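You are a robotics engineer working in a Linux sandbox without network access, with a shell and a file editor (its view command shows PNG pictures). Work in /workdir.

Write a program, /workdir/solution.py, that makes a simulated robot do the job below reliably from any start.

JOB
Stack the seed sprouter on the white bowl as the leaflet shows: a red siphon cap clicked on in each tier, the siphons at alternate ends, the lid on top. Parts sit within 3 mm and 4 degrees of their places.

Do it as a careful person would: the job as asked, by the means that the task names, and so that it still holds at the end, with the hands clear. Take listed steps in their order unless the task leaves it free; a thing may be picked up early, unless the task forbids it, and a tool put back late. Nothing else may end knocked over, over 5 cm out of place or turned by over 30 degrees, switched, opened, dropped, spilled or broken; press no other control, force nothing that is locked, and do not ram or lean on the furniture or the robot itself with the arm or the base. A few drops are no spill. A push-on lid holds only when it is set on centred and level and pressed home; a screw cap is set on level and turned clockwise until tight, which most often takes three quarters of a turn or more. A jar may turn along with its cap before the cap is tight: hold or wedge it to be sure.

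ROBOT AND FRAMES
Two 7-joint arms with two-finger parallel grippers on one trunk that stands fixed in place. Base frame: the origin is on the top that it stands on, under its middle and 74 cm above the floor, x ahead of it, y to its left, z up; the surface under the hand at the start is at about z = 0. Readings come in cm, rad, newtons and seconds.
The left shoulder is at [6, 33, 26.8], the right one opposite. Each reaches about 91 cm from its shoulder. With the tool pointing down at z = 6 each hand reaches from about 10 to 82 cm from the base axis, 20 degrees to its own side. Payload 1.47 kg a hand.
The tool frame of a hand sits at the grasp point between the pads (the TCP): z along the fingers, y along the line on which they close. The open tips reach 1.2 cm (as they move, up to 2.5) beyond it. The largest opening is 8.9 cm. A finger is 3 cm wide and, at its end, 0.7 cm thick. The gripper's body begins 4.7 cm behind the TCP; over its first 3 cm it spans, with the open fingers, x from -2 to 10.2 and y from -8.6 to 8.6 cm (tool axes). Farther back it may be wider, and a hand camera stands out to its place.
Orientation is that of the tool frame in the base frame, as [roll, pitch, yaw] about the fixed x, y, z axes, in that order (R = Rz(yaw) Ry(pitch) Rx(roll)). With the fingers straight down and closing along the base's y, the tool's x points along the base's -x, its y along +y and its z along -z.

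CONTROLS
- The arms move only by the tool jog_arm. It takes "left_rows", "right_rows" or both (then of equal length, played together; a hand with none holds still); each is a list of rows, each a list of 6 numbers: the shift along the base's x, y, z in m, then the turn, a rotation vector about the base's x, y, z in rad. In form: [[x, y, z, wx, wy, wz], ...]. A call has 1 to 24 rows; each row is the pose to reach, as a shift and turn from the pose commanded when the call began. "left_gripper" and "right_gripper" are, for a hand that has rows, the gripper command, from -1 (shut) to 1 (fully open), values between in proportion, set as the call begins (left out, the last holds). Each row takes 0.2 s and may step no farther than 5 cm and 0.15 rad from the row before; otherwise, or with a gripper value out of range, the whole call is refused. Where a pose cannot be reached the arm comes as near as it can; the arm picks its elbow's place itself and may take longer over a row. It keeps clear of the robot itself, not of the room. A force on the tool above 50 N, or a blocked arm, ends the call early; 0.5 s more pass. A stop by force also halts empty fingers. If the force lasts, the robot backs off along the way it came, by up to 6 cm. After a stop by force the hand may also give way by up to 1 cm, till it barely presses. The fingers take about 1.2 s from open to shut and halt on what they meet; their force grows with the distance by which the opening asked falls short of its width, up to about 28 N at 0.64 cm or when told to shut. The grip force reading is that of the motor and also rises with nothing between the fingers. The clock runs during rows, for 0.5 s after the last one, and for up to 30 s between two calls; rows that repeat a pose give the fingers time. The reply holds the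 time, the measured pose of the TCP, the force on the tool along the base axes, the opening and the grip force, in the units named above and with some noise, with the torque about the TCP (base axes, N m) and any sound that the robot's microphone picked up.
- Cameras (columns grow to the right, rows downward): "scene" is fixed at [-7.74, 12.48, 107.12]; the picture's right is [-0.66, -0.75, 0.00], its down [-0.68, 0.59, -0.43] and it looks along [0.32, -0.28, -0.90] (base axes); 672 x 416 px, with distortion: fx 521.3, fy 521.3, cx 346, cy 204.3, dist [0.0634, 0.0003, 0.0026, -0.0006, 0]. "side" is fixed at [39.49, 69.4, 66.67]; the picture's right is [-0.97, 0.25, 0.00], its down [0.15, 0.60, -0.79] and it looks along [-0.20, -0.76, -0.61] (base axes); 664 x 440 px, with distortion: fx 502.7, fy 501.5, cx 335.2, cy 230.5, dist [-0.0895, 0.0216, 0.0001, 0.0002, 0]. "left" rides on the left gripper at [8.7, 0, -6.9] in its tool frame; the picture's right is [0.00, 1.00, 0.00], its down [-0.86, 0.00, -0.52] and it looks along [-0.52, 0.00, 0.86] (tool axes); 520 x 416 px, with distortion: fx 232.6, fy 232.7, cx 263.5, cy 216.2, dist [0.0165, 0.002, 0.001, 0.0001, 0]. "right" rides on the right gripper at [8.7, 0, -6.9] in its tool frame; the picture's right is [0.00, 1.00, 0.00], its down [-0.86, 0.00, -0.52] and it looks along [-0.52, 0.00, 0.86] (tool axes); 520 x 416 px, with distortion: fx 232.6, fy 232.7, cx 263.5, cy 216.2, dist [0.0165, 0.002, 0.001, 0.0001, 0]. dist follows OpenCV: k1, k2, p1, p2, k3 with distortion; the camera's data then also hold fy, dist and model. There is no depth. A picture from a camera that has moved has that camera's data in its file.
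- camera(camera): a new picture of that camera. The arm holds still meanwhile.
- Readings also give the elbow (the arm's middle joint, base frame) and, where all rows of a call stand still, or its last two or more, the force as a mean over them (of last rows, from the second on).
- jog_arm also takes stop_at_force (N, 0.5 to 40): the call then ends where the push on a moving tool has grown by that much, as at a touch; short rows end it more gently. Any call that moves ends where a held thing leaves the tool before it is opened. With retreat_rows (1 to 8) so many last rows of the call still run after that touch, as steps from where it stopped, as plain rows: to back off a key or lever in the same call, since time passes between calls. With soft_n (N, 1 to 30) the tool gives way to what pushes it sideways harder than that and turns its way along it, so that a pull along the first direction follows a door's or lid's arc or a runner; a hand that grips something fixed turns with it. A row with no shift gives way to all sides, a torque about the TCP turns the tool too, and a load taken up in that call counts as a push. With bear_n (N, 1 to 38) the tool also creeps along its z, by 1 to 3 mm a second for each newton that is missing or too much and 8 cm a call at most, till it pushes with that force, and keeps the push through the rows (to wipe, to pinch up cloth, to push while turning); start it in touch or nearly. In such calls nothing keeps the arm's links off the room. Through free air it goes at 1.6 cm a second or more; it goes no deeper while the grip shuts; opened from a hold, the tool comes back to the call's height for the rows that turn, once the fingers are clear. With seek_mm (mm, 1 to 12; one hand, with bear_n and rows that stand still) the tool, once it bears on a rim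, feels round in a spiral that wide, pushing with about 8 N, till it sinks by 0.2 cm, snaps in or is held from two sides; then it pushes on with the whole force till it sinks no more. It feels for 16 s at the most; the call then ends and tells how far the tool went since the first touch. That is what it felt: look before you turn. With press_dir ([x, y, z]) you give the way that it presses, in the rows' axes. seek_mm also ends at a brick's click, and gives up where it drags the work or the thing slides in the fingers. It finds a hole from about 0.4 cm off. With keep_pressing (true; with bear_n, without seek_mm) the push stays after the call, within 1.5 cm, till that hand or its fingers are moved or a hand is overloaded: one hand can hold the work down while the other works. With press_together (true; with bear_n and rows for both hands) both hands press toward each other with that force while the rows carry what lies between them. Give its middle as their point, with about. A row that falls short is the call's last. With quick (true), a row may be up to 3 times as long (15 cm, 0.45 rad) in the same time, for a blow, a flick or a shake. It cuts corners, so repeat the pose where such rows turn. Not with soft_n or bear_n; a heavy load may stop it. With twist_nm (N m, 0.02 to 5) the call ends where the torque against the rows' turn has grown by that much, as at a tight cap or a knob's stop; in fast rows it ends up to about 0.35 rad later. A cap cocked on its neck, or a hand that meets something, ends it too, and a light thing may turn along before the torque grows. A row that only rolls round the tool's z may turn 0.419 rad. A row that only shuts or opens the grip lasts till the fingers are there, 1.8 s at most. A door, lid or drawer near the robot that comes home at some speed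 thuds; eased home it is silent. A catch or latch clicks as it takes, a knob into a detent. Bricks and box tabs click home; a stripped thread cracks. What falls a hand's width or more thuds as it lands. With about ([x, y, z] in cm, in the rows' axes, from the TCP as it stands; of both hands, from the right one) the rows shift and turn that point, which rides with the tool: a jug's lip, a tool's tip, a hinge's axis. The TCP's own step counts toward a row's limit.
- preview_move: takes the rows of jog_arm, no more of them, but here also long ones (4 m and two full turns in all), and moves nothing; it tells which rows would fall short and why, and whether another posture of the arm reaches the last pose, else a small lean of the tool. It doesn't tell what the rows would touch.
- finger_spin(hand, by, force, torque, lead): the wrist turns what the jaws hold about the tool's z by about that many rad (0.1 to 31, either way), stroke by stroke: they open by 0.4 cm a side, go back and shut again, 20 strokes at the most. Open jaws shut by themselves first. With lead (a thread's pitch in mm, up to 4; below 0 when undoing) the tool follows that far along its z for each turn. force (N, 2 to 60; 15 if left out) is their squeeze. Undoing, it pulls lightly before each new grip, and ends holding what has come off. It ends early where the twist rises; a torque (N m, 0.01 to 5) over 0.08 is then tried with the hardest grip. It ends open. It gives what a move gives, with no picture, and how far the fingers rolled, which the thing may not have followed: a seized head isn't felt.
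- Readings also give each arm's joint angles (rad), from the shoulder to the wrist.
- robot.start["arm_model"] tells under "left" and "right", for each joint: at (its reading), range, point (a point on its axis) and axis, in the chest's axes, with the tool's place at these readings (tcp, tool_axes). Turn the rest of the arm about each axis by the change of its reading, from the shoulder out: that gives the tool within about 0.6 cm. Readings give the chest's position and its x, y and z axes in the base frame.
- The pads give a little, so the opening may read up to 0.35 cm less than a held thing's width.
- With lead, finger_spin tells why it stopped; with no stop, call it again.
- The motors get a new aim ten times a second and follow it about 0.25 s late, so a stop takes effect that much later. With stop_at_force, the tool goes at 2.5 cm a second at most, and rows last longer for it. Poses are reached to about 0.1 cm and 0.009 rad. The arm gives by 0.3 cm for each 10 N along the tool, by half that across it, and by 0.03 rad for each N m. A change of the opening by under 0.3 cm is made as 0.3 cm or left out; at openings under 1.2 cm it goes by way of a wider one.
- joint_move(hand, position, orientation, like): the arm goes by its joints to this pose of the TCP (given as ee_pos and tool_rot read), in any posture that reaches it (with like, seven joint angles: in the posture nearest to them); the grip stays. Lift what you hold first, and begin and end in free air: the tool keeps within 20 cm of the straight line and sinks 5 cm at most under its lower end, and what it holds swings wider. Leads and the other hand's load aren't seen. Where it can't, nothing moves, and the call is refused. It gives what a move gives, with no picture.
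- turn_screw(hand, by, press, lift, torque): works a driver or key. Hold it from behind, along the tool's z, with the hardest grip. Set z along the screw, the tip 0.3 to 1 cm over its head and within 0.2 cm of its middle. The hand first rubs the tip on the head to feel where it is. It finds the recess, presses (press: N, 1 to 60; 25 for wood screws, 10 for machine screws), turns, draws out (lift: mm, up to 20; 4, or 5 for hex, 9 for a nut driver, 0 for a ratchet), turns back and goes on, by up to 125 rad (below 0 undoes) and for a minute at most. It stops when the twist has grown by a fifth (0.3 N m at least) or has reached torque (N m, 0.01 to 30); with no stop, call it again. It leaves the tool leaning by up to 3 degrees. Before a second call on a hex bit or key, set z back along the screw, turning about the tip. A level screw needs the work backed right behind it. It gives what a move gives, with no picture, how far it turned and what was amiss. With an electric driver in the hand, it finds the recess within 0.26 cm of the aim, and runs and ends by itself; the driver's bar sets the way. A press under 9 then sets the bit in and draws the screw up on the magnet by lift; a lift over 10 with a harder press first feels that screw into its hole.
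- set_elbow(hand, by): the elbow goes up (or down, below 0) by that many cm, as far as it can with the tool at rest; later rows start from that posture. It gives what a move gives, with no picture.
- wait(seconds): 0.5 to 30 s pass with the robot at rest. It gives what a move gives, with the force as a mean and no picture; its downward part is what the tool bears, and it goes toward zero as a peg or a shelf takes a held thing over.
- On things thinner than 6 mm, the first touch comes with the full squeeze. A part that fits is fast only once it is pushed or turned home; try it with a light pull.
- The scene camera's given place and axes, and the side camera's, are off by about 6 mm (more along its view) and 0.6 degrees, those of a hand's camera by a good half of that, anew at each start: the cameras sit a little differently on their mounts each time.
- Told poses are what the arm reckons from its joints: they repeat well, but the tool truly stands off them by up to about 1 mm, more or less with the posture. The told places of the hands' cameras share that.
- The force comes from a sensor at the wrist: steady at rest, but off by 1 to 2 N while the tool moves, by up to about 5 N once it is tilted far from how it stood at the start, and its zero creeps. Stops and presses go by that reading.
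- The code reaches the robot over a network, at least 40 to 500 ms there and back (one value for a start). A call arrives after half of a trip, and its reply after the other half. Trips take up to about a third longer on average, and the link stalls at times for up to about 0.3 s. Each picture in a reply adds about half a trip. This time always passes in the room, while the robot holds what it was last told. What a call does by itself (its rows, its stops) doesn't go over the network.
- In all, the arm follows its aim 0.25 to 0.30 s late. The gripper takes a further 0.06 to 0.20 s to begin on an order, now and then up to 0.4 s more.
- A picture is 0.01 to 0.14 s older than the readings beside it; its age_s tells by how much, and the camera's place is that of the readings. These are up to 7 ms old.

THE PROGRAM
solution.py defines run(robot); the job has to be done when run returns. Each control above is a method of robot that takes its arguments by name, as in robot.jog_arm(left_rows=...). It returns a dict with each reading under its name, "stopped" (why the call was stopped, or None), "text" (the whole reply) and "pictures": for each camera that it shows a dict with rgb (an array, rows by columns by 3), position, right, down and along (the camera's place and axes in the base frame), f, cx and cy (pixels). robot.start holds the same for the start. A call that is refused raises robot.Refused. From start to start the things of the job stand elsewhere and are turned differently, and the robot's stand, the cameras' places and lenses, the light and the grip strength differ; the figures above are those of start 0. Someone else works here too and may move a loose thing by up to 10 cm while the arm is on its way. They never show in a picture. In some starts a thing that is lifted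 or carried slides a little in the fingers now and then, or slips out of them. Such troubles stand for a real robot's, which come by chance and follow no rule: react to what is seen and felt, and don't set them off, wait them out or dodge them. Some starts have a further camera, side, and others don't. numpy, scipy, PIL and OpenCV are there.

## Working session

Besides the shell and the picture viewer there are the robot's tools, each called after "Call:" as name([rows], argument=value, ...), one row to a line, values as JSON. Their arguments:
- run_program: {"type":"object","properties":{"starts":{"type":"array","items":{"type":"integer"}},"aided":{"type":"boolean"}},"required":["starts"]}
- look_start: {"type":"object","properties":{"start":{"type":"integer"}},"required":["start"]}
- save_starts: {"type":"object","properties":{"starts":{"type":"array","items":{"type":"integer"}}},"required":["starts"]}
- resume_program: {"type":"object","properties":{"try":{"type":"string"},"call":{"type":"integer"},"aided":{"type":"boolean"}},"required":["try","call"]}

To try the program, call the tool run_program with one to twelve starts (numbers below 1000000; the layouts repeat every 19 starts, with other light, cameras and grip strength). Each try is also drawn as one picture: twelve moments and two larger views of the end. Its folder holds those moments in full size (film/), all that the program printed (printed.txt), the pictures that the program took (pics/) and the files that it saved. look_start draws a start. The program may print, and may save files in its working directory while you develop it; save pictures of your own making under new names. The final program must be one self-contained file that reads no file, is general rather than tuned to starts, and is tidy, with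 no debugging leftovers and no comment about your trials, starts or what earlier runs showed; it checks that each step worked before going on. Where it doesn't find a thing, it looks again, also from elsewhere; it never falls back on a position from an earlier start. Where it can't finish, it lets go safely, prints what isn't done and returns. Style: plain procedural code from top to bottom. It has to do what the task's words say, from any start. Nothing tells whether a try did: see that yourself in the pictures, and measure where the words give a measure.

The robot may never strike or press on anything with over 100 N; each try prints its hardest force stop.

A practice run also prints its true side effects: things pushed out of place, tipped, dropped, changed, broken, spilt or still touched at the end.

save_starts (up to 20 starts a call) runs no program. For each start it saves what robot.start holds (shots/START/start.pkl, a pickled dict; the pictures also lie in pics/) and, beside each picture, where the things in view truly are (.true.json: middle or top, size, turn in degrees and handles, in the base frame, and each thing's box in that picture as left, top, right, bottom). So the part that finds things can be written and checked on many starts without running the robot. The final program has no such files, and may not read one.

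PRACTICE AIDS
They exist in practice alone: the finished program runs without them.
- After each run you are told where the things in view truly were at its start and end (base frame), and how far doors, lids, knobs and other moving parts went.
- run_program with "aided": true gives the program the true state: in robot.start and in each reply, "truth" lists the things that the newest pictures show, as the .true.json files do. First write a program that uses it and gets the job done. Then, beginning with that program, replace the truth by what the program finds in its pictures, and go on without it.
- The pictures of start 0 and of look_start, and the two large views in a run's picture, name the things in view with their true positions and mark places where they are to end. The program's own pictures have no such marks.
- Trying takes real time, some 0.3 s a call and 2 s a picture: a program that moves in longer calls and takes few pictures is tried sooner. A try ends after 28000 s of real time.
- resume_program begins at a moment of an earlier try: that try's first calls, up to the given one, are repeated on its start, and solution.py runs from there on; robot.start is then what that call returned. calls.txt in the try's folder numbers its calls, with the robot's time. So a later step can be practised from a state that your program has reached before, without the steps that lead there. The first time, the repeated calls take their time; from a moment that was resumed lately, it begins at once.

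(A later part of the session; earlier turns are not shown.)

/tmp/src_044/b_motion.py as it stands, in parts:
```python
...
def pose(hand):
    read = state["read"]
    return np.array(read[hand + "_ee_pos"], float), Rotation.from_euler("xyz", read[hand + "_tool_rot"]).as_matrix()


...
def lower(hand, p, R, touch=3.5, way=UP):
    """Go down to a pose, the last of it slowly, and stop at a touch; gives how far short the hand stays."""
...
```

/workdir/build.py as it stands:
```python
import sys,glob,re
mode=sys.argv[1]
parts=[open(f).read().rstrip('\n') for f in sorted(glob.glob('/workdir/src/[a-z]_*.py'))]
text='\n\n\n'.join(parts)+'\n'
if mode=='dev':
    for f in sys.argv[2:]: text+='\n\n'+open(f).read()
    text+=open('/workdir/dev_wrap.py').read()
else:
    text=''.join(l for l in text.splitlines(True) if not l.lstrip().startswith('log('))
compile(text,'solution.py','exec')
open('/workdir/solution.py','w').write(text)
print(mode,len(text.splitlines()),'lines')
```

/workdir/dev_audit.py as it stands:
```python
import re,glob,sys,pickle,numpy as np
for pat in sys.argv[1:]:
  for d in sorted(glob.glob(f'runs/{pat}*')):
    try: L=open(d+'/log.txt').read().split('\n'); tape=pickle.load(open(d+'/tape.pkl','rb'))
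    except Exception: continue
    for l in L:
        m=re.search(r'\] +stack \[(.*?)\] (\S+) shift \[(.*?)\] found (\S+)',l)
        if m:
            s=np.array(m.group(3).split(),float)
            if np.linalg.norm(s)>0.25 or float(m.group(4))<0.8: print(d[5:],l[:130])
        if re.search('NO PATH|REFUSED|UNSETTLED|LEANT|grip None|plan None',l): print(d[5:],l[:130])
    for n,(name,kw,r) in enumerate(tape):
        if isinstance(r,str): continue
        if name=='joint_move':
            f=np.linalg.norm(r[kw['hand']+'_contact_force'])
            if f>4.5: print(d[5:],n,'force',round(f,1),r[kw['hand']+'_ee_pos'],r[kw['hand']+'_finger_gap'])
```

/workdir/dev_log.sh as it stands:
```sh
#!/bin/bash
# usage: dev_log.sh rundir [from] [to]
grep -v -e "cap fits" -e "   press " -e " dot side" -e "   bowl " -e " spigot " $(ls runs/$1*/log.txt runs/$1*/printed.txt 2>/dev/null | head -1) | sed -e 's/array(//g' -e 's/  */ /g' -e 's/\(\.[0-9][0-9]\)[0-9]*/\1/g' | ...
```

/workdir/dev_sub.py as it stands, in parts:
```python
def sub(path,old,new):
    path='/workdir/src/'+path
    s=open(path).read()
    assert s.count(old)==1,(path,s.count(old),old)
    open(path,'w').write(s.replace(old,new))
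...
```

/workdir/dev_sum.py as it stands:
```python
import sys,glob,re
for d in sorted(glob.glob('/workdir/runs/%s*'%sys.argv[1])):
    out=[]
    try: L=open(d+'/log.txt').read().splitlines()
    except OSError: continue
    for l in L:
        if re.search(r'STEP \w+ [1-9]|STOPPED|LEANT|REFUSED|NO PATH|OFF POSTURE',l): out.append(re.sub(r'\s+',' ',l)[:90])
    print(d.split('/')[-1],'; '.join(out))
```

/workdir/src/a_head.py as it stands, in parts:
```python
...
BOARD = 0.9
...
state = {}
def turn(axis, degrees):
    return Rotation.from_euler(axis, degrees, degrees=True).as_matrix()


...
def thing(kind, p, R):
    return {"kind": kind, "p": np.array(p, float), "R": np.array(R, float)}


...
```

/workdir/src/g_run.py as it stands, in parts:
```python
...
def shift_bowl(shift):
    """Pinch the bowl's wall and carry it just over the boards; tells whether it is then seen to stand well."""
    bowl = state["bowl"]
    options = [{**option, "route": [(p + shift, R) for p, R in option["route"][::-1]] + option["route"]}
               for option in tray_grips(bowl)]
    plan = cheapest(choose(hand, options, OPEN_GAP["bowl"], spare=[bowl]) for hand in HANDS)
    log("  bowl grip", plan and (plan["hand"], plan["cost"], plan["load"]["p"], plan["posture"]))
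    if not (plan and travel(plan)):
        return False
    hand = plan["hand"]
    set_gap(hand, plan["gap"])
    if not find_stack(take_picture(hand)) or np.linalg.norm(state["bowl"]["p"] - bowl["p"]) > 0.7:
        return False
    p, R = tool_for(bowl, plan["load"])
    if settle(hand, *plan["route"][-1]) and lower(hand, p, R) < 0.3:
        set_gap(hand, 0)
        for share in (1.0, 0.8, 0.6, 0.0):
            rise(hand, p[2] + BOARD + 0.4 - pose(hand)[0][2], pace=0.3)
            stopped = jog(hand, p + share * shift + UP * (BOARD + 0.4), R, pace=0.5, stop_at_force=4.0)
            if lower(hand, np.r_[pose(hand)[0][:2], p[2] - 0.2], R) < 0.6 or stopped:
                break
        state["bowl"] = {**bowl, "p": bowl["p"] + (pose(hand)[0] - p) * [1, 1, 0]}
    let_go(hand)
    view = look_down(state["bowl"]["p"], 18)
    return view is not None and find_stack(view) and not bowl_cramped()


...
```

Call:
run_program(starts=[5045,65])

```text
start 5045: the program ran to its end; ended at 826 s after 621 calls; force stops 0; side effects: none; picture: runs/046_start5045/film.png
truly, at the start (base frame, cm): drip bowl middle [23.8, 5.0, 2.4], turned 103.0 degrees; sprouting tier middle [28.6, 21.7, 2.9], turned 4.0 degrees; sprouting tier middle [27.6, 34.8, 2.9], turned 4.0 degrees; sprouting tier middle [30.0, -12.6, 2.9], turned -2.0 degrees; sprouter lid middle [32.1, -32.4, 2.3], turned 163.0 degrees; siphon cap middle [17.7, -12.8, 2.0], turned -92.0 degrees; siphon cap middle [18.1, -20.7, 1.8], turned -111.0 degrees; siphon cap middle [10.4, -23.3, 0.9], turned -70.0 degrees; sprouter leaflet middle [51.4, 7.0, 13.3], turned -87.0 degrees; siphon board middle [26.7, -19.1, 0.5], turned -92.0 degrees; tray board middle [28.1, 28.3, 0.5], turned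 -86.0 degrees
truly, at the end (base frame, cm): drip bowl middle [23.8, 5.0, 2.4], turned 103.0 degrees; sprouting tier middle [23.7, 5.1, 9.6], turned -78.0 degrees; sprouting tier middle [23.7, 5.1, 13.0], turned 102.0 degrees; sprouting tier middle [23.7, 5.1, 6.2], turned 103.0 degrees; sprouter lid middle [23.7, 5.1, 15.9], turned -77.0 degrees; siphon cap middle [22.7, 9.8, 6.1], turned -169.0 degrees; siphon cap middle [22.6, 9.8, 12.9], turned -135.0 degrees; siphon cap middle [24.7, 0.5, 9.5], turned -117.0 degrees; tray board middle [28.1, 28.3, 0.5], turned -86.0 degrees; siphon board middle [26.7, -19.1, 0.5], turned -92.0 degrees; sprouter leaflet middle [51.4, 7.0, 13.3], turned -87.0 degrees
The sprouter is stacked.
cpu 21.4

start 65: the program ran to its end; ended at 1154 s after 855 calls; force stops 0; side effects: none; picture: runs/046_start65/film.png
truly, at the start (base frame, cm): drip bowl middle [26.4, 11.2, 2.4], turned -37.0 degrees; sprouting tier middle [26.9, 28.0, 2.9], turned 0.0 degrees; sprouting tier middle [30.4, 46.3, 2.9], turned -162.0 degrees; sprouting tier middle [30.0, -7.1, 2.9], turned 0.0 degrees; sprouter lid middle [29.6, -23.4, 2.4], turned -55.0 degrees; siphon cap middle [19.3, -1.8, 1.8], turned 57.0 degrees; siphon cap middle [17.8, -13.7, 2.0], turned -90.0 degrees; siphon cap middle [10.7, -23.7, 0.9], turned 44.0 degrees; sprouter leaflet middle [51.0, 11.7, 13.3], turned -92.0 degrees; siphon board middle [27.0, -13.7, 0.5], turned -90.0 degrees; tray board middle [26.9, 34.6, 0.5], turned -90.0 degrees
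truly, at the end (base frame, cm): drip bowl middle [26.4, 11.2, 2.4], turned -37.0 degrees; sprouting tier middle [26.3, 11.3, 9.6], turned 144.0 degrees; sprouting tier middle [26.3, 11.2, 13.0], turned -37.0 degrees; sprouting tier middle [26.4, 11.3, 6.2], turned -37.0 degrees; sprouter lid middle [26.3, 11.1, 15.9], turned -37.0 degrees; siphon cap middle [30.2, 8.4, 6.1], turned -34.0 degrees; siphon cap middle [22.5, 14.1, 9.5], turned -132.0 degrees; siphon cap middle [30.2, 8.3, 12.9], turned 63.0 degrees; tray board middle [26.9, 34.6, 0.5], turned -90.0 degrees; sprouter leaflet middle [51.0, 11.7, 13.3], turned -92.0 degrees; siphon board middle [27.0, -13.7, 0.5], turned -90.0 degrees
The sprouter is stacked.
cpu 35.4
```

```bash
cd /workdir; for r in 046_start5045 046_start65; do echo == $r; grep -n "STEP\|mount\|spigots\|bowl grip\|dot " runs/$r/log.txt | head -30 | cut -c1-200; awk '/bowl grip/{f=1} f&&n<7{print; n++}' runs/$r/log.txt | cut -c1-200; done; python dev_sum.py 046
```

```text
== 046_start5045
1:[0 0s] STEP get_ready 0 level 0
10:[47 54s]    mount right [-0.11  0.07 -0.12] [ 0.13 -0.18  0.02] bias 0.25 [0.07 0.09 0.09 0.08 0.07 0.12] [23.78  5.04  4.81] arm 0.04
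11:[47 54s]    dot side 1 facing 0.48 0.01
12:[47 54s]    dot side -1 facing 0.5 0.52
19:[72 87s]    mount left [ 0.18  0.2  -0.53] [-0.03 -0.14 -0.04] bias 0.14 [0.13 0.07 0.07 0.11 0.34 0.12] [23.76  5.11  4.78] arm 0.03
20:[72 87s]    dot side -1 facing 0.49 0.62
21:[72 87s]    dot side 1 facing 0.49 -0.01
22:[72 87s] dot 4.0
23:[72 87s] STEP stack_tier 0 level 0
37:[118 151s] STEP fit_siphon 0 level 1
61:[187 240s] STEP stack_tier 0 level 1
75:[234 303s] STEP fit_siphon 0 level 2
92:[294 376s] STEP fit_siphon 1 level 2
138:[422 562s] STEP stack_tier 0 level 2
152:[470 632s] STEP fit_siphon 0 level 3
190:[575 766s] STEP close_lid 0 level 3
== 046_start65
1:[0 0s] STEP get_ready 0 level 0
10:[48 60s]    mount right [0.31 0.39 0.28] [-0.05 -0.03  0.04] bias 0.04 [0.07 0.12 0.06 0.08 0.12 0.12] [26.41 11.18  4.79] arm 0.01
11:[48 60s]    dot side 1 facing 0.45 0.58
12:[48 60s]    dot side -1 facing 0.47 0.01
19:[82 105s]    mount left [-0.3   0.04  0.1 ] [ 0.18 -0.    0.15] bias 0.18 [0.11 0.12 0.06 0.08 0.11 0.1 ] [26.45 11.15  4.81] arm 0.03
20:[82 105s]    dot side -1 facing 0.49 0.0
21:[82 105s]    dot side 1 facing 0.49 0.51
22:[82 105s] dot -4.0
23:[82 105s] STEP stack_tier 0 level 0
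37:[137 178s] STEP fit_siphon 0 level 1
84:[277 362s] STEP stack_tier 0 level 1
98:[338 454s] STEP fit_siphon 0 level 2
123:[412 551s] STEP stack_tier 0 level 2
138:[452 604s] STEP fit_siphon 0 level 3
190:[640 864s] STEP fit_siphon 1 level 3
213:[693 937s] STEP fit_siphon 2 level 3
249:[800 1078s] STEP close_lid 0 level 3
046_start5045 [294 376s] STEP fit_siphon 1 level 2
046_start65 [605 824s] STOPPED jog_arm stopped in row 3 (right hand): the held thing left the tool; th; [640 864s] STEP fit_siphon 1 level 3; [671 910s] STOPPED joint_move stopped (left hand): the held thing left the tool; the comma; [693 937s] STEP fit_siphon 2 level 3
```

View /workdir/runs/046_start5045/film.png

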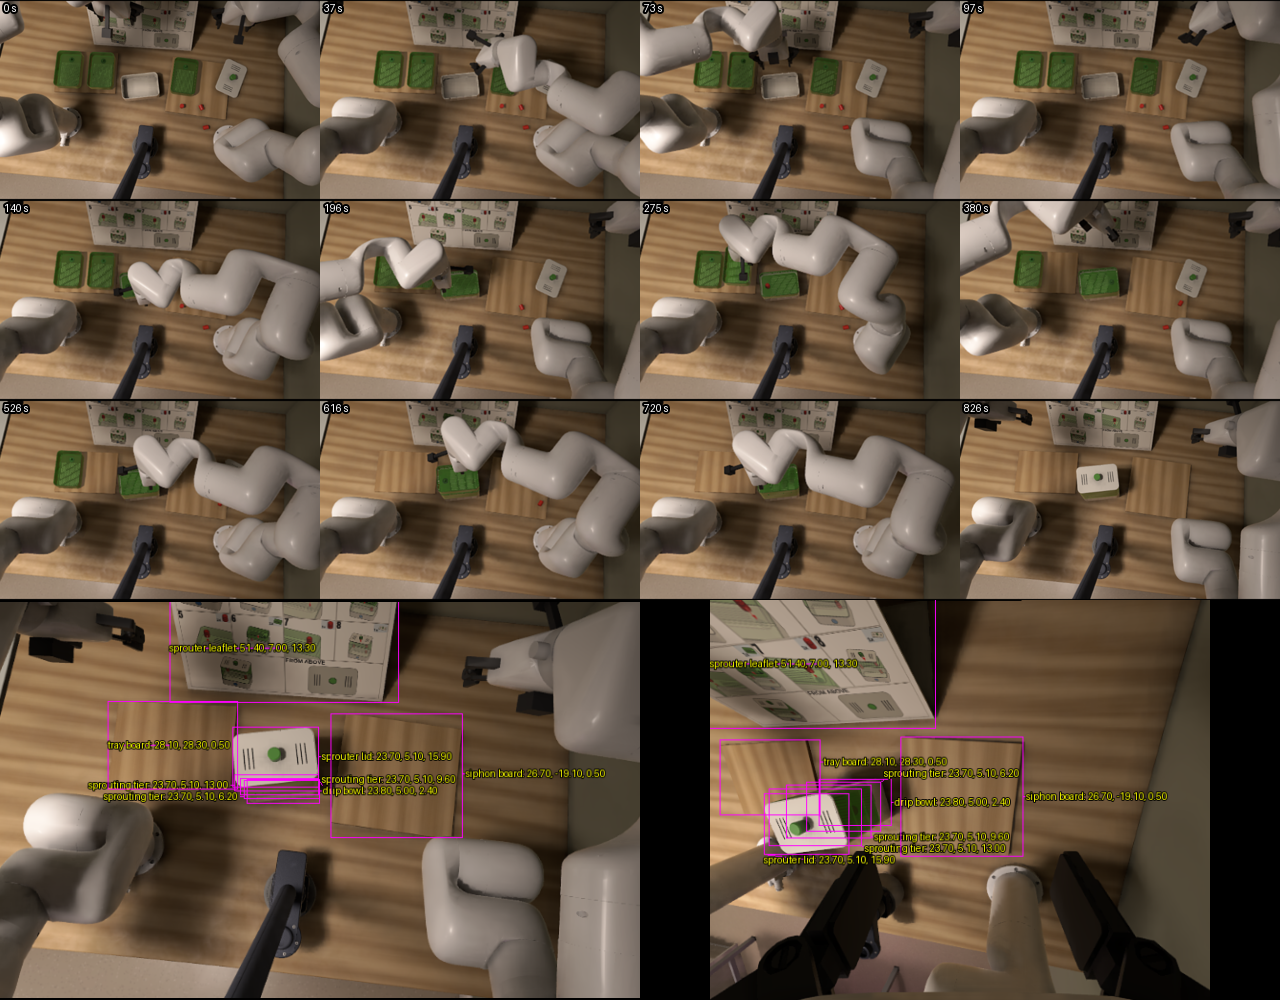

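```bash
cd /workdir; cat > ex_first.py <<'E'
_get_ready = get_ready
def get_ready(attempt):
    if state["first"] is None: state["first"] = thing("bowl", [23.6, 5.3, 4.8], turn("z", 103))
    return _get_ready(attempt)
E
python build.py dev ex_first.py
```

```text
dev 2150 lines
```

Call:
resume_program(try="045_start5045", call=25)

```text
start 5045: the program ran to its end; ended at 861 s after 611 calls; force stops 0; side effects: none; picture: runs/047_start5045/film.png
truly, at the start (base frame, cm): drip bowl middle [23.8, 5.0, 2.4], turned 103.0 degrees; sprouting tier middle [28.6, 21.7, 2.9], turned 4.0 degrees; sprouting tier middle [27.6, 34.8, 2.9], turned 4.0 degrees; sprouting tier middle [30.0, -12.6, 2.9], turned -2.0 degrees; sprouter lid middle [32.1, -32.4, 2.3], turned 163.0 degrees; siphon cap middle [17.7, -12.8, 2.0], turned -92.0 degrees; siphon cap middle [18.1, -20.7, 1.8], turned -111.0 degrees; siphon cap middle [10.4, -23.3, 0.9], turned -70.0 degrees; sprouter leaflet middle [51.4, 7.0, 13.3], turned -87.0 degrees; siphon board middle [26.7, -19.1, 0.5], turned -92.0 degrees; tray board middle [28.1, 28.3, 0.5], turned -86.0 degrees
truly, at the end (base frame, cm): drip bowl middle [23.7, 5.2, 2.4], turned 104.0 degrees; sprouting tier middle [23.7, 5.3, 9.6], turned -76.0 degrees; sprouting tier middle [23.7, 5.3, 13.0], turned 104.0 degrees; sprouting tier middle [23.7, 5.3, 6.2], turned 104.0 degrees; sprouter lid middle [23.7, 5.3, 15.9], turned -76.0 degrees; siphon cap middle [22.5, 10.0, 6.1], turned -160.0 degrees; siphon cap middle [24.9, 0.7, 9.5], turned -139.0 degrees; siphon cap middle [22.5, 9.9, 12.9], turned -107.0 degrees; tray board middle [28.1, 28.3, 0.5], turned -86.0 degrees; siphon board middle [26.7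, -19.1, 0.5], turned -92.0 degrees; sprouter leaflet middle [51.4, 7.0, 13.3], turned -87.0 degrees
The sprouter is stacked.
cpu 19.4
```

```bash
cd /workdir; head -45 runs/047_start5045/log.txt | cut -c1-220; python dev_sum.py 047; python dev_audit.py 047
```

```text
[0 34s] STEP get_ready 0 level 0
[4 36s] leaflet 0.9 [41.5  6.5  0. ] 3.0
[4 36s] survey ('lid', array([ 32. , -32.5,   1.8]), 0.98) ('tier', array([28.4, 21.5,  4.9]), 0.94) ('tier', array([ 29.6, -12.1,   4.9]), 0.72) ('tier', array([27.6, 34.7,  4.9]), 0.71) ('tier', array([ 32.4, -32.1,   
[12 47s]    bowl [14.14  7.    4.69] 104.16 0.9 0.99 0.03
[15 50s]    bowl [14.11  7.01  4.74] 104.38 0.88 0.97 0.08
[22 57s]    bowl [14.46  6.87  4.8 ] 104.26 0.79 1.0 0.1
[28 63s]    bowl [14.33  6.96  4.85] 104.14 0.87 1.0 0.07
[36 72s]    bowl [14.23  6.74  4.71] 104.14 0.82 1.0 0.1
[39 76s]    bowl [14.09  6.82  4.8 ] 104.06 0.79 1.0 0.06
[39 76s]    mount right [-0.06  0.02 -0.1 ] [-0.   -0.25 -0.01] bias 0.26 [0.08 0.13 0.05 0.11 0.15 0.08] [14.21  6.89  4.8 ] arm 0.03
[39 76s]    dot side -1 facing 0.51 0.59
[49 92s]    bowl [14.23  7.21  4.21] 103.88 0.8 0.99 0.05
[52 96s]    bowl [14.02  7.06  4.26] 104.21 0.85 1.0 0.09
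[55 98s]    bowl [14.51  6.9   4.36] 104.11 0.66 0.99 0.08
[58 103s]    bowl [14.37  6.76  4.4 ] 103.93 0.81 1.0 0.11
[61 107s]    bowl [14.01  6.9   4.24] 103.96 0.9 1.0 0.04
[61 107s]    mount left [ 0.25  0.23 -0.55] [ 0.07 -0.31 -0.01] bias 0.2 [0.1  0.07 0.13 0.09 0.07] [14.25  6.97  4.78] arm 0.02
[61 107s]    dot side -1 facing 0.49 0.54
[61 107s] dot 2.0
[61 107s]   spigots [1.0, 2.7, 0.6, 0.8, 1.2, 0.5]
[61 107s]   bowl grip ('right', 0.21191460142434698, array([ 2.  , -4.86,  0.45]), array([ 1.16, -0.02,  0.08,  2.4 ,  0.  ,  0.76, -0.58]))
[69 122s]    stack [14.26  6.87  4.78] 104.1 shift [ 0.01 -0.1  -0.  ] found 0.95 0.02 tilt 0.08 
[74 132s]    lowered [-0.02  0.04  0.06] [ 0.6 -0.5 -0.3]
[78 143s]    lowered [0.02 0.03 0.3 ] [ 1.2 -0.3 -2.4]
[85 151s]    stack [23.69  5.26  4.82] 104.02 shift [ 0.02 -0.1   0.03] found 1.0 0.02 tilt 0.04 
[85 151s]   spigots [0.4, 0.3, 0.3, 0.3, 0.4, 0.3]
[85 151s] STEP stack_tier 0 level 0
[88 154s]    tier [ 29.97 -12.55   4.83] -1.89 tilt 0.17 shift [ 0.37 -0.45 -0.07] found 1.0 0.03 
[88 154s]    spigot 4.96
[88 154s]   grip ('right', 0.7033659593388526, array([2.  , 4.86, 0.45]), array([ 0.85, -0.26,  0.  ,  2.68, -0.  ,  0.72,  0.89]))
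[92 162s]    tier [ 29.98 -12.57   4.87] -1.88 tilt 0.2 shift [ 0.01 -0.02  0.04] found 1.0 0.03 
[94 168s]    lowered [0.03 0.01 0.  ] [ 0.6 -0.5  0.2]
[95 170s]    shut 0.28 [ 0.6 -0.7  0.3] [1.97 4.86 0.45]
[100 177s]    stack [23.71  5.26  4.81] 104.0 shift [ 0.02 -0.   -0.01] found 1.0 0.04 tilt 0.06 
[105 182s]    in hand [2.   4.87 0.39] shift [ 0.02  0.01 -0.06] turn [-0.11 -0.2  -0.03] found 1.0 0.08 
[109 188s]    lowered [0.04 0.07 0.35] [ 0.7 -0.1  0.1]
[109 188s]   nest -0.05 [-0.01, 0.06, 0.0]
[112 190s]   pull 0.0 [-0.04  0.05 -0.06] [ 0.7 -0.6 -0.1]
[120 199s]   on stack tier [0.03 0.06 0.02] yaw -0.13 tilt 0.21 found 0.94 0.04 
[120 199s]    spigot 4.87
[120 199s] STEP fit_siphon 0 level 1
[132 212s]    cap fits [(0, 0.98, 0.36), (90, 0.53, 0.63)]
[132 212s]    cap [ 17.75 -12.77   1.95] [0. 0. 1.] found 0.98 0.05 
[132 212s]    end 1.0 facing 1.0 ratio 1.13
[132 212s]    end 1.0 facing 0.81 ratio 1.23
047_start5045 
```

View /workdir/runs/047_start5045/film.png

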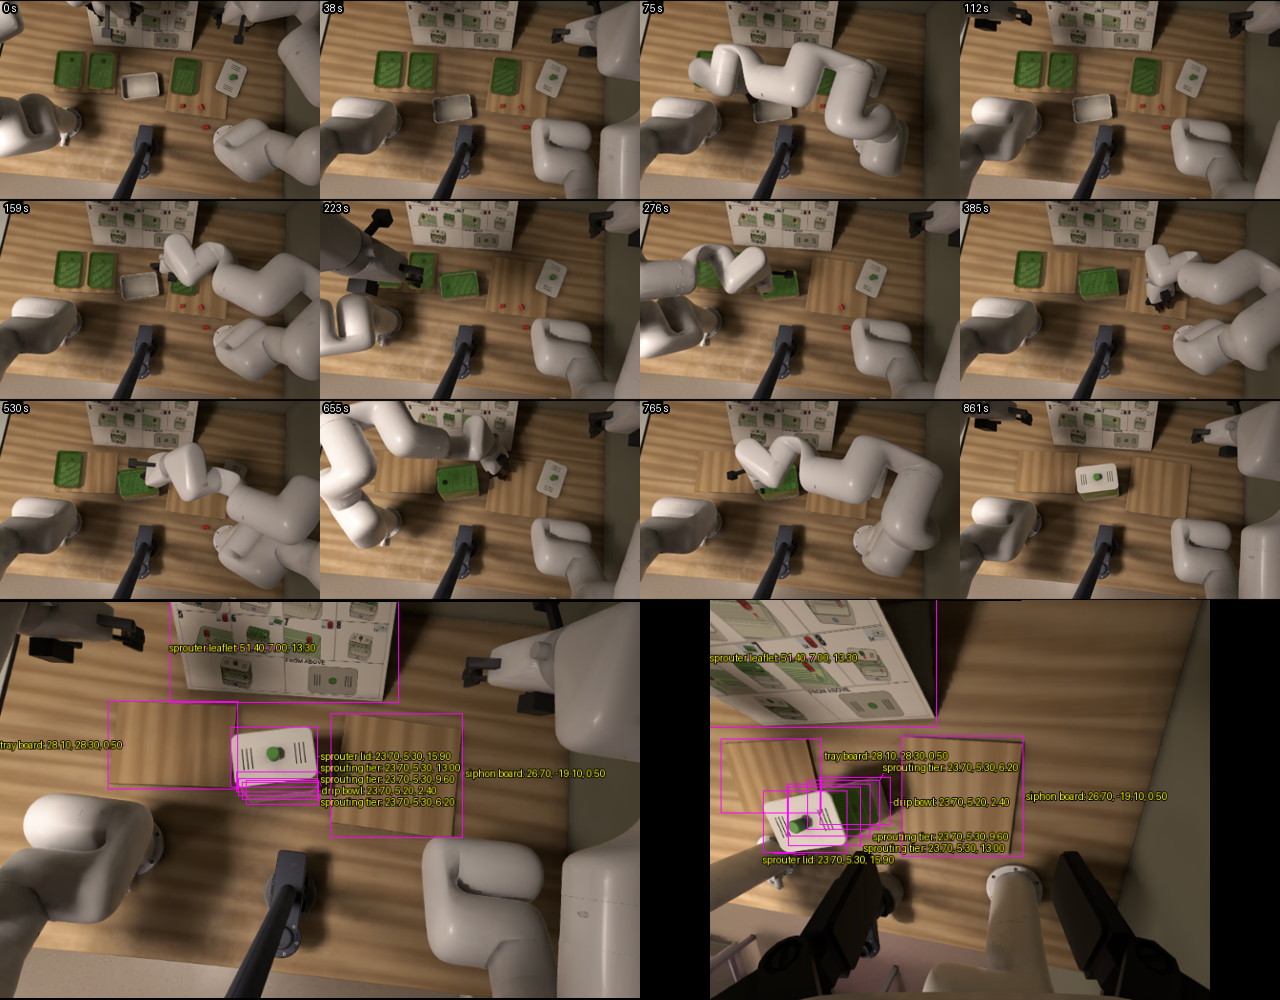

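```bash
cd /workdir; python - <<'E'
from dev_sub import sub
sub('g_run.py','if lower(hand, np.r_[pose(hand)[0][:2], p[2] - 0.2], R) < 0.6 or stopped:','if lower(hand, np.r_[pose(hand)[0][:2], p[2] - 0.2], R) < BOARD - 0.1 or stopped:')
E
python build.py dev; rm -rf /tmp/src_048; cp -r src /tmp/src_048
```

```text
dev 2144 lines
```

Call:
run_program(starts=[5048,5049,5050,5051,5052,5053,5054,5055,5056,5057,5058,5059])

```text
start 5048: the program ran to its end; ended at 901 s after 528 calls; force stops 0; side effects: none; picture: runs/048_start5048/film.png
truly, at the start (base frame, cm): drip bowl middle [35.5, 3.7, 2.4], turned 23.0 degrees; sprouting tier middle [39.7, 21.6, 2.9], turned 11.0 degrees; sprouting tier middle [36.2, 37.7, 2.9], turned 126.0 degrees; sprouting tier middle [41.8, -13.5, 2.9], turned -170.0 degrees; sprouter lid middle [42.1, -28.8, 2.4], turned -86.0 degrees; siphon cap middle [27.7, -13.4, 2.0], turned -90.0 degrees; siphon cap middle [30.7, -21.8, 1.8], turned -136.0 degrees; siphon cap middle [20.9, -25.8, 0.9], turned 70.0 degrees; siphon board middle [36.9, -19.4, 0.5], turned -90.0 degrees; tray board middle [38.5, 28.1, 0.5], turned -79.0 degrees; sprouter leaflet middle [62.4, 0.6, 13.3], turned -87.0 degrees
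truly, at the end (base frame, cm): drip bowl middle [35.6, 3.7, 2.4], turned 23.0 degrees; sprouting tier middle [35.6, 3.7, 9.6], turned -157.0 degrees; sprouting tier middle [35.6, 3.8, 13.0], turned 23.0 degrees; sprouting tier middle [35.6, 3.7, 6.2], turned 23.0 degrees; sprouter lid middle [35.5, 3.8, 15.9], turned 24.0 degrees; siphon cap middle [40.0, 5.6, 6.1], turned -34.0 degrees; siphon cap middle [31.2, 1.8, 9.5], turned 168.0 degrees; siphon cap middle [40.0, 5.7, 12.9], turned -178.0 degrees; tray board middle [38.5, 28.1, 0.5], turned -79.0 degrees; siphon board middle [36.9, -19.4, 0.5], turned -90.0 degrees
The sprouter is stacked.
cpu 18.2

start 5049: the program ran to its end; ended at 725 s after 505 calls; force stops 0; side effects: none; picture: runs/048_start5049/film.png
truly, at the start (base frame, cm): drip bowl middle [27.2, -4.8, 2.4], turned 41.0 degrees; sprouting tier middle [33.1, 12.8, 2.9], turned -3.0 degrees; sprouting tier middle [31.8, 30.9, 2.9], turned 8.0 degrees; sprouting tier middle [36.6, -23.0, 2.9], turned 94.0 degrees; sprouter lid middle [39.6, -42.7, 2.3], turned 134.0 degrees; siphon cap middle [25.2, -24.3, 1.8], turned -7.0 degrees; siphon cap middle [22.7, -29.4, 2.0], turned -90.0 degrees; siphon cap middle [24.2, -37.5, 1.8], turned 52.0 degrees; sprouter leaflet middle [56.0, -4.6, 13.3], turned -90.0 degrees; tray board middle [33.5, 19.4, 0.5], turned -93.0 degrees; siphon board middle [31.9, -29.4, 0.5], turned -90.0 degrees
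truly, at the end (base frame, cm): drip bowl middle [27.2, -4.8, 2.4], turned 40.0 degrees; sprouting tier middle [27.2, -4.8, 9.6], turned -140.0 degrees; sprouting tier middle [27.2, -4.9, 13.0], turned 40.0 degrees; sprouting tier middle [27.3, -4.8, 6.2], turned 40.0 degrees; sprouter lid middle [27.2, -4.8, 15.9], turned -140.0 degrees; siphon cap middle [30.9, -1.7, 6.1], turned -68.0 degrees; siphon cap middle [23.6, -7.9, 9.5], turned -127.0 degrees; siphon cap middle [30.8, -1.8, 12.9], turned 75.0 degrees; siphon board middle [31.9, -29.4, 0.5], turned -90.0 degrees; tray board middle [33.5, 19.4, 0.5], turned -93.0 degrees; sprouter leaflet middle [56.0, -4.6, 13.3], turned -90.0 degrees
The sprouter is stacked.
cpu 16.1

start 5050: the program ran to its end; ended at 1136 s after 690 calls; force stops 0; side effects: none; picture: runs/048_start5050/film.png
truly, at the start (base frame, cm): drip bowl middle [29.4, 4.6, 2.4], turned -94.0 degrees; sprouting tier middle [27.5, 20.8, 2.9], turned -177.0 degrees; sprouting tier middle [27.9, 41.4, 2.9], turned 46.0 degrees; sprouting tier middle [34.1, -13.6, 2.9], turned -7.0 degrees; sprouter lid middle [34.5, -29.4, 2.4], turned -30.0 degrees; siphon cap middle [23.0, -7.8, 1.8], turned -33.0 degrees; siphon cap middle [22.9, -15.8, 1.8], turned -128.0 degrees; siphon cap middle [17.1, -21.2, 0.9], turned -83.0 degrees; sprouter leaflet middle [57.8, 3.6, 13.3], turned -89.0 degrees; tray board middle [29.9, 31.1, 0.5], turned -88.0 degrees; siphon board middle [30.4, -19.8, 0.5], turned -97.0 degrees
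truly, at the end (base frame, cm): drip bowl middle [29.4, 4.6, 2.4], turned -94.0 degrees; sprouting tier middle [29.6, 4.6, 9.6], turned 86.0 degrees; sprouting tier middle [29.5, 4.6, 13.0], turned -94.0 degrees; sprouting tier middle [29.5, 4.6, 6.2], turned -94.0 degrees; sprouter lid middle [29.5, 4.6, 15.9], turned 85.0 degrees; siphon cap middle [29.2, -0.2, 6.1], turned 6.0 degrees; siphon cap middle [29.9, 9.4, 9.5], turned 60.0 degrees; siphon cap middle [29.2, -0.2, 12.9], turned 54.0 degrees; tray board middle [29.9, 31.1, 0.5], turned -88.0 degrees; siphon board middle [30.4, -19.8, 0.5], turned -97.0 degrees
The sprouter is stacked.
cpu 28.8

start 5051: the program ran to its end; ended at 649 s after 488 calls; force stops 0; side effects: none; picture: runs/048_start5051/film.png
truly, at the start (base frame, cm): drip bowl middle [35.8, -2.3, 2.4], turned -109.0 degrees; sprouting tier middle [39.3, 16.0, 2.9], turned -1.0 degrees; sprouting tier middle [41.8, 34.0, 2.9], turned 63.0 degrees; sprouting tier middle [41.0, -20.0, 2.9], turned -2.0 degrees; sprouter lid middle [42.7, -37.4, 2.4], turned -151.0 degrees; siphon cap middle [29.0, -14.1, 1.8], turned -174.0 degrees; siphon cap middle [28.6, -26.2, 2.0], turned -92.0 degrees; siphon cap middle [28.5, -30.2, 1.8], turned -5.0 degrees; siphon board middle [37.8, -26.5, 0.5], turned -92.0 degrees; tray board middle [39.4, 22.6, 0.5], turned -91.0 degrees; sprouter leaflet middle [61.9, -0.8, 13.3], turned -90.0 degrees
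truly, at the end (base frame, cm): drip bowl middle [36.1, -2.3, 2.4], turned -107.0 degrees; sprouting tier middle [36.1, -2.4, 9.6], turned 73.0 degrees; sprouting tier middle [36.1, -2.3, 13.0], turned -107.0 degrees; sprouting tier middle [36.1, -2.3, 6.2], turned -107.0 degrees; sprouter lid middle [36.1, -2.3, 15.9], turned -107.0 degrees; siphon cap middle [34.7, -6.9, 6.1], turned 90.0 degrees; siphon cap middle [37.5, 2.2, 9.5], turned -127.0 degrees; siphon cap middle [34.7, -6.9, 12.9], turned -31.0 degrees; siphon board middle [37.8, -26.5, 0.5], turned -92.0 degrees; tray board middle [39.4, 22.6, 0.5], turned -91.0 degrees
The sprouter is stacked.
cpu 13.9

start 5052: the program ran to its end; ended at 745 s after 527 calls; force stops 0; side effects: none; picture: runs/048_start5052/film.png
truly, at the start (base frame, cm): drip bowl middle [34.1, 2.1, 2.4], turned -145.0 degrees; sprouting tier middle [32.4, 21.4, 2.9], turned 160.0 degrees; sprouting tier middle [38.2, 36.2, 2.9], turned -11.0 degrees; sprouting tier middle [35.2, -16.6, 2.9], turned 0.0 degrees; sprouter lid middle [35.7, -32.5, 2.4], turned 146.0 degrees; siphon cap middle [23.2, -11.9, 1.8], turned 41.0 degrees; siphon cap middle [23.0, -23.3, 2.0], turned -90.0 degrees; siphon cap middle [15.0, -27.2, 0.9], turned -174.0 degrees; sprouter leaflet middle [57.5, 4.8, 13.3], turned -90.0 degrees; siphon board middle [32.2, -23.3, 0.5], turned -90.0 degrees; tray board middle [32.5, 25.8, 0.5], turned -97.0 degrees
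truly, at the end (base frame, cm): drip bowl middle [34.1, 2.1, 2.4], turned -145.0 degrees; sprouting tier middle [34.1, 2.1, 9.6], turned 35.0 degrees; sprouting tier middle [34.1, 2.1, 13.0], turned -145.0 degrees; sprouting tier middle [34.1, 2.1, 6.2], turned -145.0 degrees; sprouter lid middle [34.0, 2.2, 15.9], turned -145.0 degrees; siphon cap middle [30.2, -0.6, 6.1], turned 153.0 degrees; siphon cap middle [38.1, 4.8, 9.5], turned -134.0 degrees; siphon cap middle [30.1, -0.7, 12.9], turned 28.0 degrees; tray board middle [32.5, 25.8, 0.5], turned -97.0 degrees; siphon board middle [32.2, -23.3, 0.5], turned -90.0 degrees
The sprouter is stacked.
cpu 18.5

start 5053: the program ran to its end; ended at 1019 s after 630 calls; force stops 0; side effects: none; picture: runs/048_start5053/film.png
truly, at the start (base frame, cm): drip bowl middle [24.8, 7.6, 2.4], turned 94.0 degrees; sprouting tier middle [27.0, 24.6, 2.9], turned -11.0 degrees; sprouting tier middle [29.5, 37.5, 2.9], turned -11.0 degrees; sprouting tier middle [29.9, -12.8, 2.9], turned 0.0 degrees; sprouter lid middle [29.9, -26.0, 2.4], turned 0.0 degrees; siphon cap middle [17.9, -10.3, 1.8], turned -173.0 degrees; siphon cap middle [17.7, -19.4, 2.0], turned -90.0 degrees; siphon cap middle [11.4, -21.1, 0.9], turned -89.0 degrees; sprouter leaflet middle [52.6, 9.9, 13.3], turned -90.0 degrees; siphon board middle [26.9, -19.4, 0.5], turned -90.0 degrees; tray board middle [28.3, 31.0, 0.5], turned -101.0 degrees
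truly, at the end (base frame, cm): drip bowl middle [24.8, 7.6, 2.4], turned 94.0 degrees; sprouting tier middle [24.9, 7.6, 9.6], turned -86.0 degrees; sprouting tier middle [24.9, 7.6, 13.0], turned 94.0 degrees; sprouting tier middle [24.8, 7.6, 6.2], turned 94.0 degrees; sprouter lid middle [24.8, 7.6, 15.9], turned 93.0 degrees; siphon cap middle [24.5, 12.4, 6.1], turned 146.0 degrees; siphon cap middle [25.2, 2.8, 9.5], turned -142.0 degrees; siphon cap middle [24.6, 12.4, 12.9], turned 12.0 degrees; tray board middle [28.3, 31.0, 0.5], turned -101.0 degrees; siphon board middle [26.9, -19.4, 0.5], turned -90.0 degrees; sprouter leaflet middle [52.6, 9.9, 13.3], turned -90.0 degrees
The sprouter is stacked.
cpu 19.6

start 5054: the program ran to its end; ended at 922 s after 646 calls; force stops 0; side effects: none; picture: runs/048_start5054/film.png
truly, at the start (base frame, cm): drip bowl middle [23.4, -9.1, 2.4], turned -172.0 degrees; sprouting tier middle [25.7, 9.5, 2.9], turned -138.0 degrees; sprouting tier middle [34.6, 24.0, 2.9], turned -13.0 degrees; sprouting tier middle [29.9, -27.8, 2.9], turned 0.0 degrees; sprouter lid middle [36.8, -45.2, 2.4], turned -164.0 degrees; siphon cap middle [17.7, -28.4, 2.0], turned -90.0 degrees; siphon cap middle [19.0, -32.3, 1.8], turned 22.0 degrees; siphon cap middle [16.7, -36.2, 1.8], turned 101.0 degrees; sprouter leaflet middle [51.9, -10.1, 13.3], turned -93.0 degrees; siphon board middle [26.9, -34.4, 0.5], turned -90.0 degrees; tray board middle [27.7, 14.5, 0.5], turned -102.0 degrees
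truly, at the end (base frame, cm): drip bowl middle [23.4, -9.1, 2.4], turned -172.0 degrees; sprouting tier middle [23.5, -9.2, 9.6], turned 8.0 degrees; sprouting tier middle [23.5, -9.2, 13.0], turned -171.0 degrees; sprouting tier middle [23.5, -9.2, 6.2], turned -172.0 degrees; sprouter lid middle [23.4, -9.2, 15.9], turned -171.0 degrees; siphon cap middle [18.7, -9.9, 6.1], turned -98.0 degrees; siphon cap middle [28.2, -8.5, 9.5], turned 146.0 degrees; siphon cap middle [18.7, -9.9, 12.9], turned 152.0 degrees; siphon board middle [26.9, -34.4, 0.5], turned -90.0 degrees; sprouter leaflet middle [51.9, -10.1, 13.3], turned -93.0 degrees; tray board middle [27.7, 14.5, 0.5], turned -102.0 degrees
The sprouter is stacked.
cpu 25.8

start 5055: the program ran to its end; ended at 677 s after 489 calls; force stops 0; side effects: none; picture: runs/048_start5055/film.png
truly, at the start (base frame, cm): drip bowl middle [32.2, 5.1, 2.4], turned -122.0 degrees; sprouting tier middle [34.6, 23.4, 2.9], turned -3.0 degrees; sprouting tier middle [35.3, 36.6, 2.9], turned -3.0 degrees; sprouting tier middle [34.9, -12.8, 2.9], turned 0.0 degrees; sprouter lid middle [40.2, -32.6, 2.3], turned 108.0 degrees; siphon cap middle [22.9, -10.1, 1.8], turned -130.0 degrees; siphon cap middle [22.7, -19.4, 2.0], turned -90.0 degrees; siphon cap middle [26.9, -23.8, 1.8], turned -1.0 degrees; siphon board middle [31.9, -19.4, 0.5], turned -90.0 degrees; sprouter leaflet middle [57.8, 2.5, 13.3], turned -88.0 degrees; tray board middle [35.0, 30.0, 0.5], turned -93.0 degrees
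truly, at the end (base frame, cm): drip bowl middle [32.3, 5.1, 2.4], turned -122.0 degrees; sprouting tier middle [32.3, 5.1, 9.6], turned 57.0 degrees; sprouting tier middle [32.3, 5.1, 13.0], turned -122.0 degrees; sprouting tier middle [32.3, 5.1, 6.2], turned -122.0 degrees; sprouter lid middle [32.3, 5.1, 15.9], turned -122.0 degrees; siphon cap middle [29.7, 1.1, 6.1], turned -152.0 degrees; siphon cap middle [34.9, 9.1, 9.5], turned -10.0 degrees; siphon cap middle [29.7, 1.0, 12.9], turned -120.0 degrees; tray board middle [35.0, 30.0, 0.5], turned -93.0 degrees; siphon board middle [31.9, -19.4, 0.5], turned -90.0 degrees
The sprouter is stacked.
cpu 15.2

start 5056: the program ran to its end; ended at 957 s after 652 calls; force stops 0; side effects: none; picture: runs/048_start5056/film.png
truly, at the start (base frame, cm): drip bowl middle [40.4, -4.9, 2.4], turned 72.0 degrees; sprouting tier middle [36.6, 13.7, 2.9], turned 0.0 degrees; sprouting tier middle [32.2, 28.8, 2.9], turned 46.0 degrees; sprouting tier middle [39.9, -22.8, 2.9], turned 0.0 degrees; sprouter lid middle [43.1, -39.7, 2.4], turned 108.0 degrees; siphon cap middle [29.3, -24.1, 1.8], turned 12.0 degrees; siphon cap middle [28.1, -32.3, 1.8], turned -153.0 degrees; siphon cap middle [22.8, -35.8, 1.1], turned -156.0 degrees; siphon board middle [36.9, -29.4, 0.5], turned -90.0 degrees; tray board middle [36.6, 20.3, 0.5], turned -90.0 degrees; sprouter leaflet middle [62.0, -8.0, 13.3], turned -88.0 degrees
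truly, at the end (base frame, cm): drip bowl middle [40.4, -4.8, 2.4], turned 72.0 degrees; sprouting tier middle [40.5, -4.8, 9.6], turned -108.0 degrees; sprouting tier middle [40.4, -4.8, 13.0], turned 72.0 degrees; sprouting tier middle [40.4, -4.9, 6.2], turned 72.0 degrees; sprouter lid middle [40.4, -4.9, 15.9], turned 72.0 degrees; siphon cap middle [41.9, -0.3, 6.1], turned -111.0 degrees; siphon cap middle [39.0, -9.4, 9.5], turned -113.0 degrees; siphon cap middle [41.9, -0.2, 12.9], turned -111.0 degrees; siphon board middle [36.9, -29.4, 0.5], turned -90.0 degrees; tray board middle [36.6, 20.3, 0.5], turned -90.0 degrees
The sprouter is stacked.
cpu 29.4

start 5057: the program ran to its end; ended at 915 s after 523 calls; force stops 0; side effects: none; picture: runs/048_start5057/film.png
truly, at the start (base frame, cm): drip bowl middle [38.8, -7.0, 2.4], turned -170.0 degrees; sprouting tier middle [34.8, 10.2, 2.9], turned -8.0 degrees; sprouting tier middle [36.9, 30.9, 2.9], turned -105.0 degrees; sprouting tier middle [39.9, -22.8, 2.9], turned 0.0 degrees; sprouter lid middle [43.2, -41.3, 2.4], turned -57.0 degrees; siphon cap middle [29.0, -20.4, 1.8], turned 62.0 degrees; siphon cap middle [27.7, -29.4, 2.0], turned -90.0 degrees; siphon cap middle [20.6, -35.3, 0.9], turned 68.0 degrees; siphon board middle [36.9, -29.4, 0.5], turned -90.0 degrees; sprouter leaflet middle [62.8, -2.1, 13.3], turned -90.0 degrees; tray board middle [37.8, 19.9, 0.5], turned -93.0 degrees
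truly, at the end (base frame, cm): drip bowl middle [38.8, -7.0, 2.4], turned -170.0 degrees; sprouting tier middle [38.8, -7.0, 9.6], turned 10.0 degrees; sprouting tier middle [38.8, -6.9, 13.0], turned -170.0 degrees; sprouting tier middle [38.8, -7.0, 6.2], turned -170.0 degrees; sprouter lid middle [38.8, -6.9, 15.9], turned 10.0 degrees; siphon cap middle [34.1, -7.8, 6.1], turned -138.0 degrees; siphon cap middle [43.6, -6.2, 9.5], turned -136.0 degrees; siphon cap middle [34.1, -7.8, 12.9], turned -160.0 degrees; siphon board middle [36.9, -29.4, 0.5], turned -90.0 degrees; tray board middle [37.8, 19.9, 0.5], turned -93.0 degrees
The sprouter is stacked.
cpu 17.3

start 5058: the program ran to its end; ended at 933 s after 562 calls; force stops 0; side effects: none; picture: runs/048_start5058/film.png
truly, at the start (base frame, cm): drip bowl middle [33.4, 5.1, 2.4], turned 113.0 degrees; sprouting tier middle [37.0, 22.6, 2.9], turned -2.0 degrees; sprouting tier middle [41.7, 40.7, 2.9], turned 73.0 degrees; sprouting tier middle [39.9, -12.8, 2.9], turned 0.0 degrees; sprouter lid middle [42.6, -28.3, 2.4], turned -82.0 degrees; siphon cap middle [27.6, -9.3, 1.8], turned -87.0 degrees; siphon cap middle [29.4, -17.9, 1.8], turned -26.0 degrees; siphon cap middle [23.1, -21.6, 1.1], turned -171.0 degrees; siphon board middle [36.9, -19.4, 0.5], turned -90.0 degrees; sprouter leaflet middle [62.5, 13.1, 13.3], turned -92.0 degrees; tray board middle [37.3, 29.2, 0.5], turned -92.0 degrees
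truly, at the end (base frame, cm): drip bowl middle [35.5, 3.0, 2.4], turned 112.0 degrees; sprouting tier middle [35.5, 3.0, 9.6], turned -68.0 degrees; sprouting tier middle [35.5, 3.0, 13.0], turned 112.0 degrees; sprouting tier middle [35.5, 3.0, 6.2], turned 111.0 degrees; sprouter lid middle [35.5, 2.9, 15.9], turned -68.0 degrees; siphon cap middle [33.7, 7.4, 6.1], turned -69.0 degrees; siphon cap middle [37.2, -1.5, 9.5], turned -74.0 degrees; siphon cap middle [33.7, 7.4, 12.9], turned 113.0 degrees; tray board middle [37.3, 29.2, 0.5], turned -92.0 degrees; siphon board middle [36.9, -19.4, 0.5], turned -90.0 degrees; sprouter leaflet middle [62.5, 13.1, 13.3], turned -92.0 degrees
The sprouter is stacked.
cpu 19.7

start 5059: the program ran to its end; ended at 737 s after 568 calls; force stops 0; side effects: none; picture: runs/048_start5059/film.png
truly, at the start (base frame, cm): drip bowl middle [36.8, 4.9, 2.4], turned -73.0 degrees; sprouting tier middle [33.8, 25.0, 2.9], turned 169.0 degrees; sprouting tier middle [44.7, 39.6, 2.9], turned 170.0 degrees; sprouting tier middle [39.9, -12.8, 2.9], turned 0.0 degrees; sprouter lid middle [42.4, -30.6, 2.4], turned 69.0 degrees; siphon cap middle [27.7, -13.4, 2.0], turned -90.0 degrees; siphon cap middle [30.8, -20.3, 1.8], turned 79.0 degrees; siphon cap middle [22.1, -29.7, 0.8], turned 57.0 degrees; siphon board middle [36.9, -19.4, 0.5], turned -90.0 degrees; tray board middle [39.0, 30.6, 0.5], turned -100.0 degrees; sprouter leaflet middle [63.2, 1.0, 13.3], turned -91.0 degrees
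truly, at the end (base frame, cm): drip bowl middle [36.8, 4.9, 2.4], turned -73.0 degrees; sprouting tier middle [36.8, 4.9, 9.6], turned 107.0 degrees; sprouting tier middle [36.8, 4.8, 13.0], turned -73.0 degrees; sprouting tier middle [36.9, 4.9, 6.2], turned -73.0 degrees; sprouter lid middle [36.9, 4.8, 15.9], turned 107.0 degrees; siphon cap middle [38.3, 0.3, 6.1], turned -48.0 degrees; siphon cap middle [35.4, 9.5, 9.5], turned -104.0 degrees; siphon cap middle [38.2, 0.2, 12.9], turned 0.0 degrees; tray board middle [39.0, 30.6, 0.5], turned -100.0 degrees; siphon board middle [36.9, -19.4, 0.5], turned -90.0 degrees
The sprouter is stacked.
cpu 17.8
```

```bash
cd /workdir; python dev_sum.py 048 | cut -c1-400; python dev_audit.py 048 | cut -c1-250
```

```text
048_start5048 [461 792s] STOPPED joint_move stopped (right hand): the held thing left the tool; the comm; [478 820s] STEP close_lid 1 level 3
048_start5049 [115 170s] STOPPED jog_arm stopped in row 3 (right hand): the held thing left the tool; th; [136 195s] STEP fit_siphon 1 level 1
048_start5050 [477 778s] STEP fit_siphon 1 level 3
048_start5051 
048_start5052 [133 184s] STEP fit_siphon 1 level 1
048_start5053 
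048_start5054 [290 406s] STEP fit_siphon 1 level 2; [480 683s] STOPPED joint_move stopped (right hand): the held thing left the tool; the comm; [502 716s] STEP fit_siphon 1 level 3
048_start5055 
048_start5056 [415 600s] STEP fit_siphon 1 level 3; [453 654s] STEP fit_siphon 2 level 3
048_start5057 [482 849s] STEP close_lid 1 level 3
048_start5058 [23 38s] STEP get_ready 1 level 0
048_start5059 [355 470s] STOPPED joint_move stopped (right hand): the held thing left the tool; the comm; [384 500s] STEP fit_siphon 1 level 3; [500 653s] STOPPED joint_move stopped (right hand): the held thing left the tool; the comm; [517 675s] STEP close_lid 1 level 3
048_start5051 [189 252s]    stack [36.09 -2.26  8.22] -107.13 shift [0.25 0.01 0.05] found 0.98 0.02 tilt 0.02 
048_start5059 500 force 9.3 [38.35, -6.16, 24.35] 0.0
```

```bash
cd /workdir; W=170 ./dev_log.sh 048_start5051 150 192; W=170 ./dev_log.sh 048_start5058 8 26 | cut -c1-150;  W=170 ./dev_log.sh 048_start5057 455 483
```

```text
[152 205s] lowered [0.03 0.01 0.03] [ 0.8 -0.1 0.1]
[153 207s] shut 1.67 [ 0.6 -0.3 0.5] [0.19 0. 2.71]
[161 219s] lowered [-0.02 -0.02 0.69] [ 0.4 -1.9 -0.6]
[161 219s] set down 0.09 1.67
[173 231s] cap [ 40.92 -20.09 2.09] [0. 0. 1.] found 0.96 0.05 
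[173 231s] end 1.0 facing 1.0 ratio 1.33
[173 231s] end 1.0 facing 0.82 ratio 1.16
[173 231s] cap plan ('left', 0.87, None, [0. , 0. , 2.3]), [ 0., 0., -1.]), [ 0.99, 0.69, 0. , 1.43, -0. , 1.01, -1.89]))
[177 235s] cap from hover [ 0.01 0.02 -0.01] found 1.0 
[182 243s] lowered [-0.02 -0.02 0.01] [ 0.4 -0.2 0.1]
[183 245s] shut 1.67 [0.5 0. 0.2] [-0. 0. 2.32]
[189 252s] stack [36.09 -2.26 8.22] -107.13 shift [0.25 0.01 0.05] found 0.98 0.02 tilt 0.02 
[13 20s] leaflet 0.93 [53. 14. 0.] -2.0
[13 20s] survey ('lid', [ 42.4, -27.9, 1.8]), 0.98) ('tier', [ 40. , -11.5, 4.9]), 0.88) ('tier', [37.2, 22.5, 4.9]), 0.86) ('tier', [42. , 41.3, 4.9]
[23 38s] survey ('lid', [ 42.4, -27.9, 1.8]), 0.98) ('tier', [37.2, 22.5, 4.9]), 0.86) ('tier', [ 40. , -11.9, 4.9]), 0.81) ('tier', [42. , 41.3, 4.9]
[23 38s] STEP get_ready 1 level 0
[456 807s] in hand [-0.09 -0.02 2.83] shift [-0.12 -0.02 -0.03] turn [ 0.05 1.09 -0.69] found 0.9 0.08 
[461 816s] lowered [0. 0.05 0.39] [-0.3 -0.5 0.3]
[461 816s] nest -0.01 [0.08, -0.01, -0.05]
[464 819s] pull 0.06 [0.02 0.05 0.02] [ 0.3 -0.4 0. ]
[470 828s] on stack lid [ 0.05 0.11 -0.02] yaw -0.94 tilt 0.82 found 0.76 0.04 
[470 828s] lid off plumb [-0.08 -0.26 0. ] -0.88
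[476 840s] on stack lid [0.03 0.07 0.02] yaw -0.64 tilt 1.0 found 0.85 0.05 
[476 840s] lid off plumb [-0.06 -0.22 0. ] -0.58
[482 849s] survey ('lid', [37.2, -5.9, 1.8]), 0.23) ('tier', [41.6, -5.9, 4.9]), 0.49) ('tier', [ 6. , -32.7, 4.9]), 0.39) ('tier', [56. , 14.5, 4.9]), 0.36) ('tier', [ 5
[482 849s] STEP close_lid 1 level 3
```

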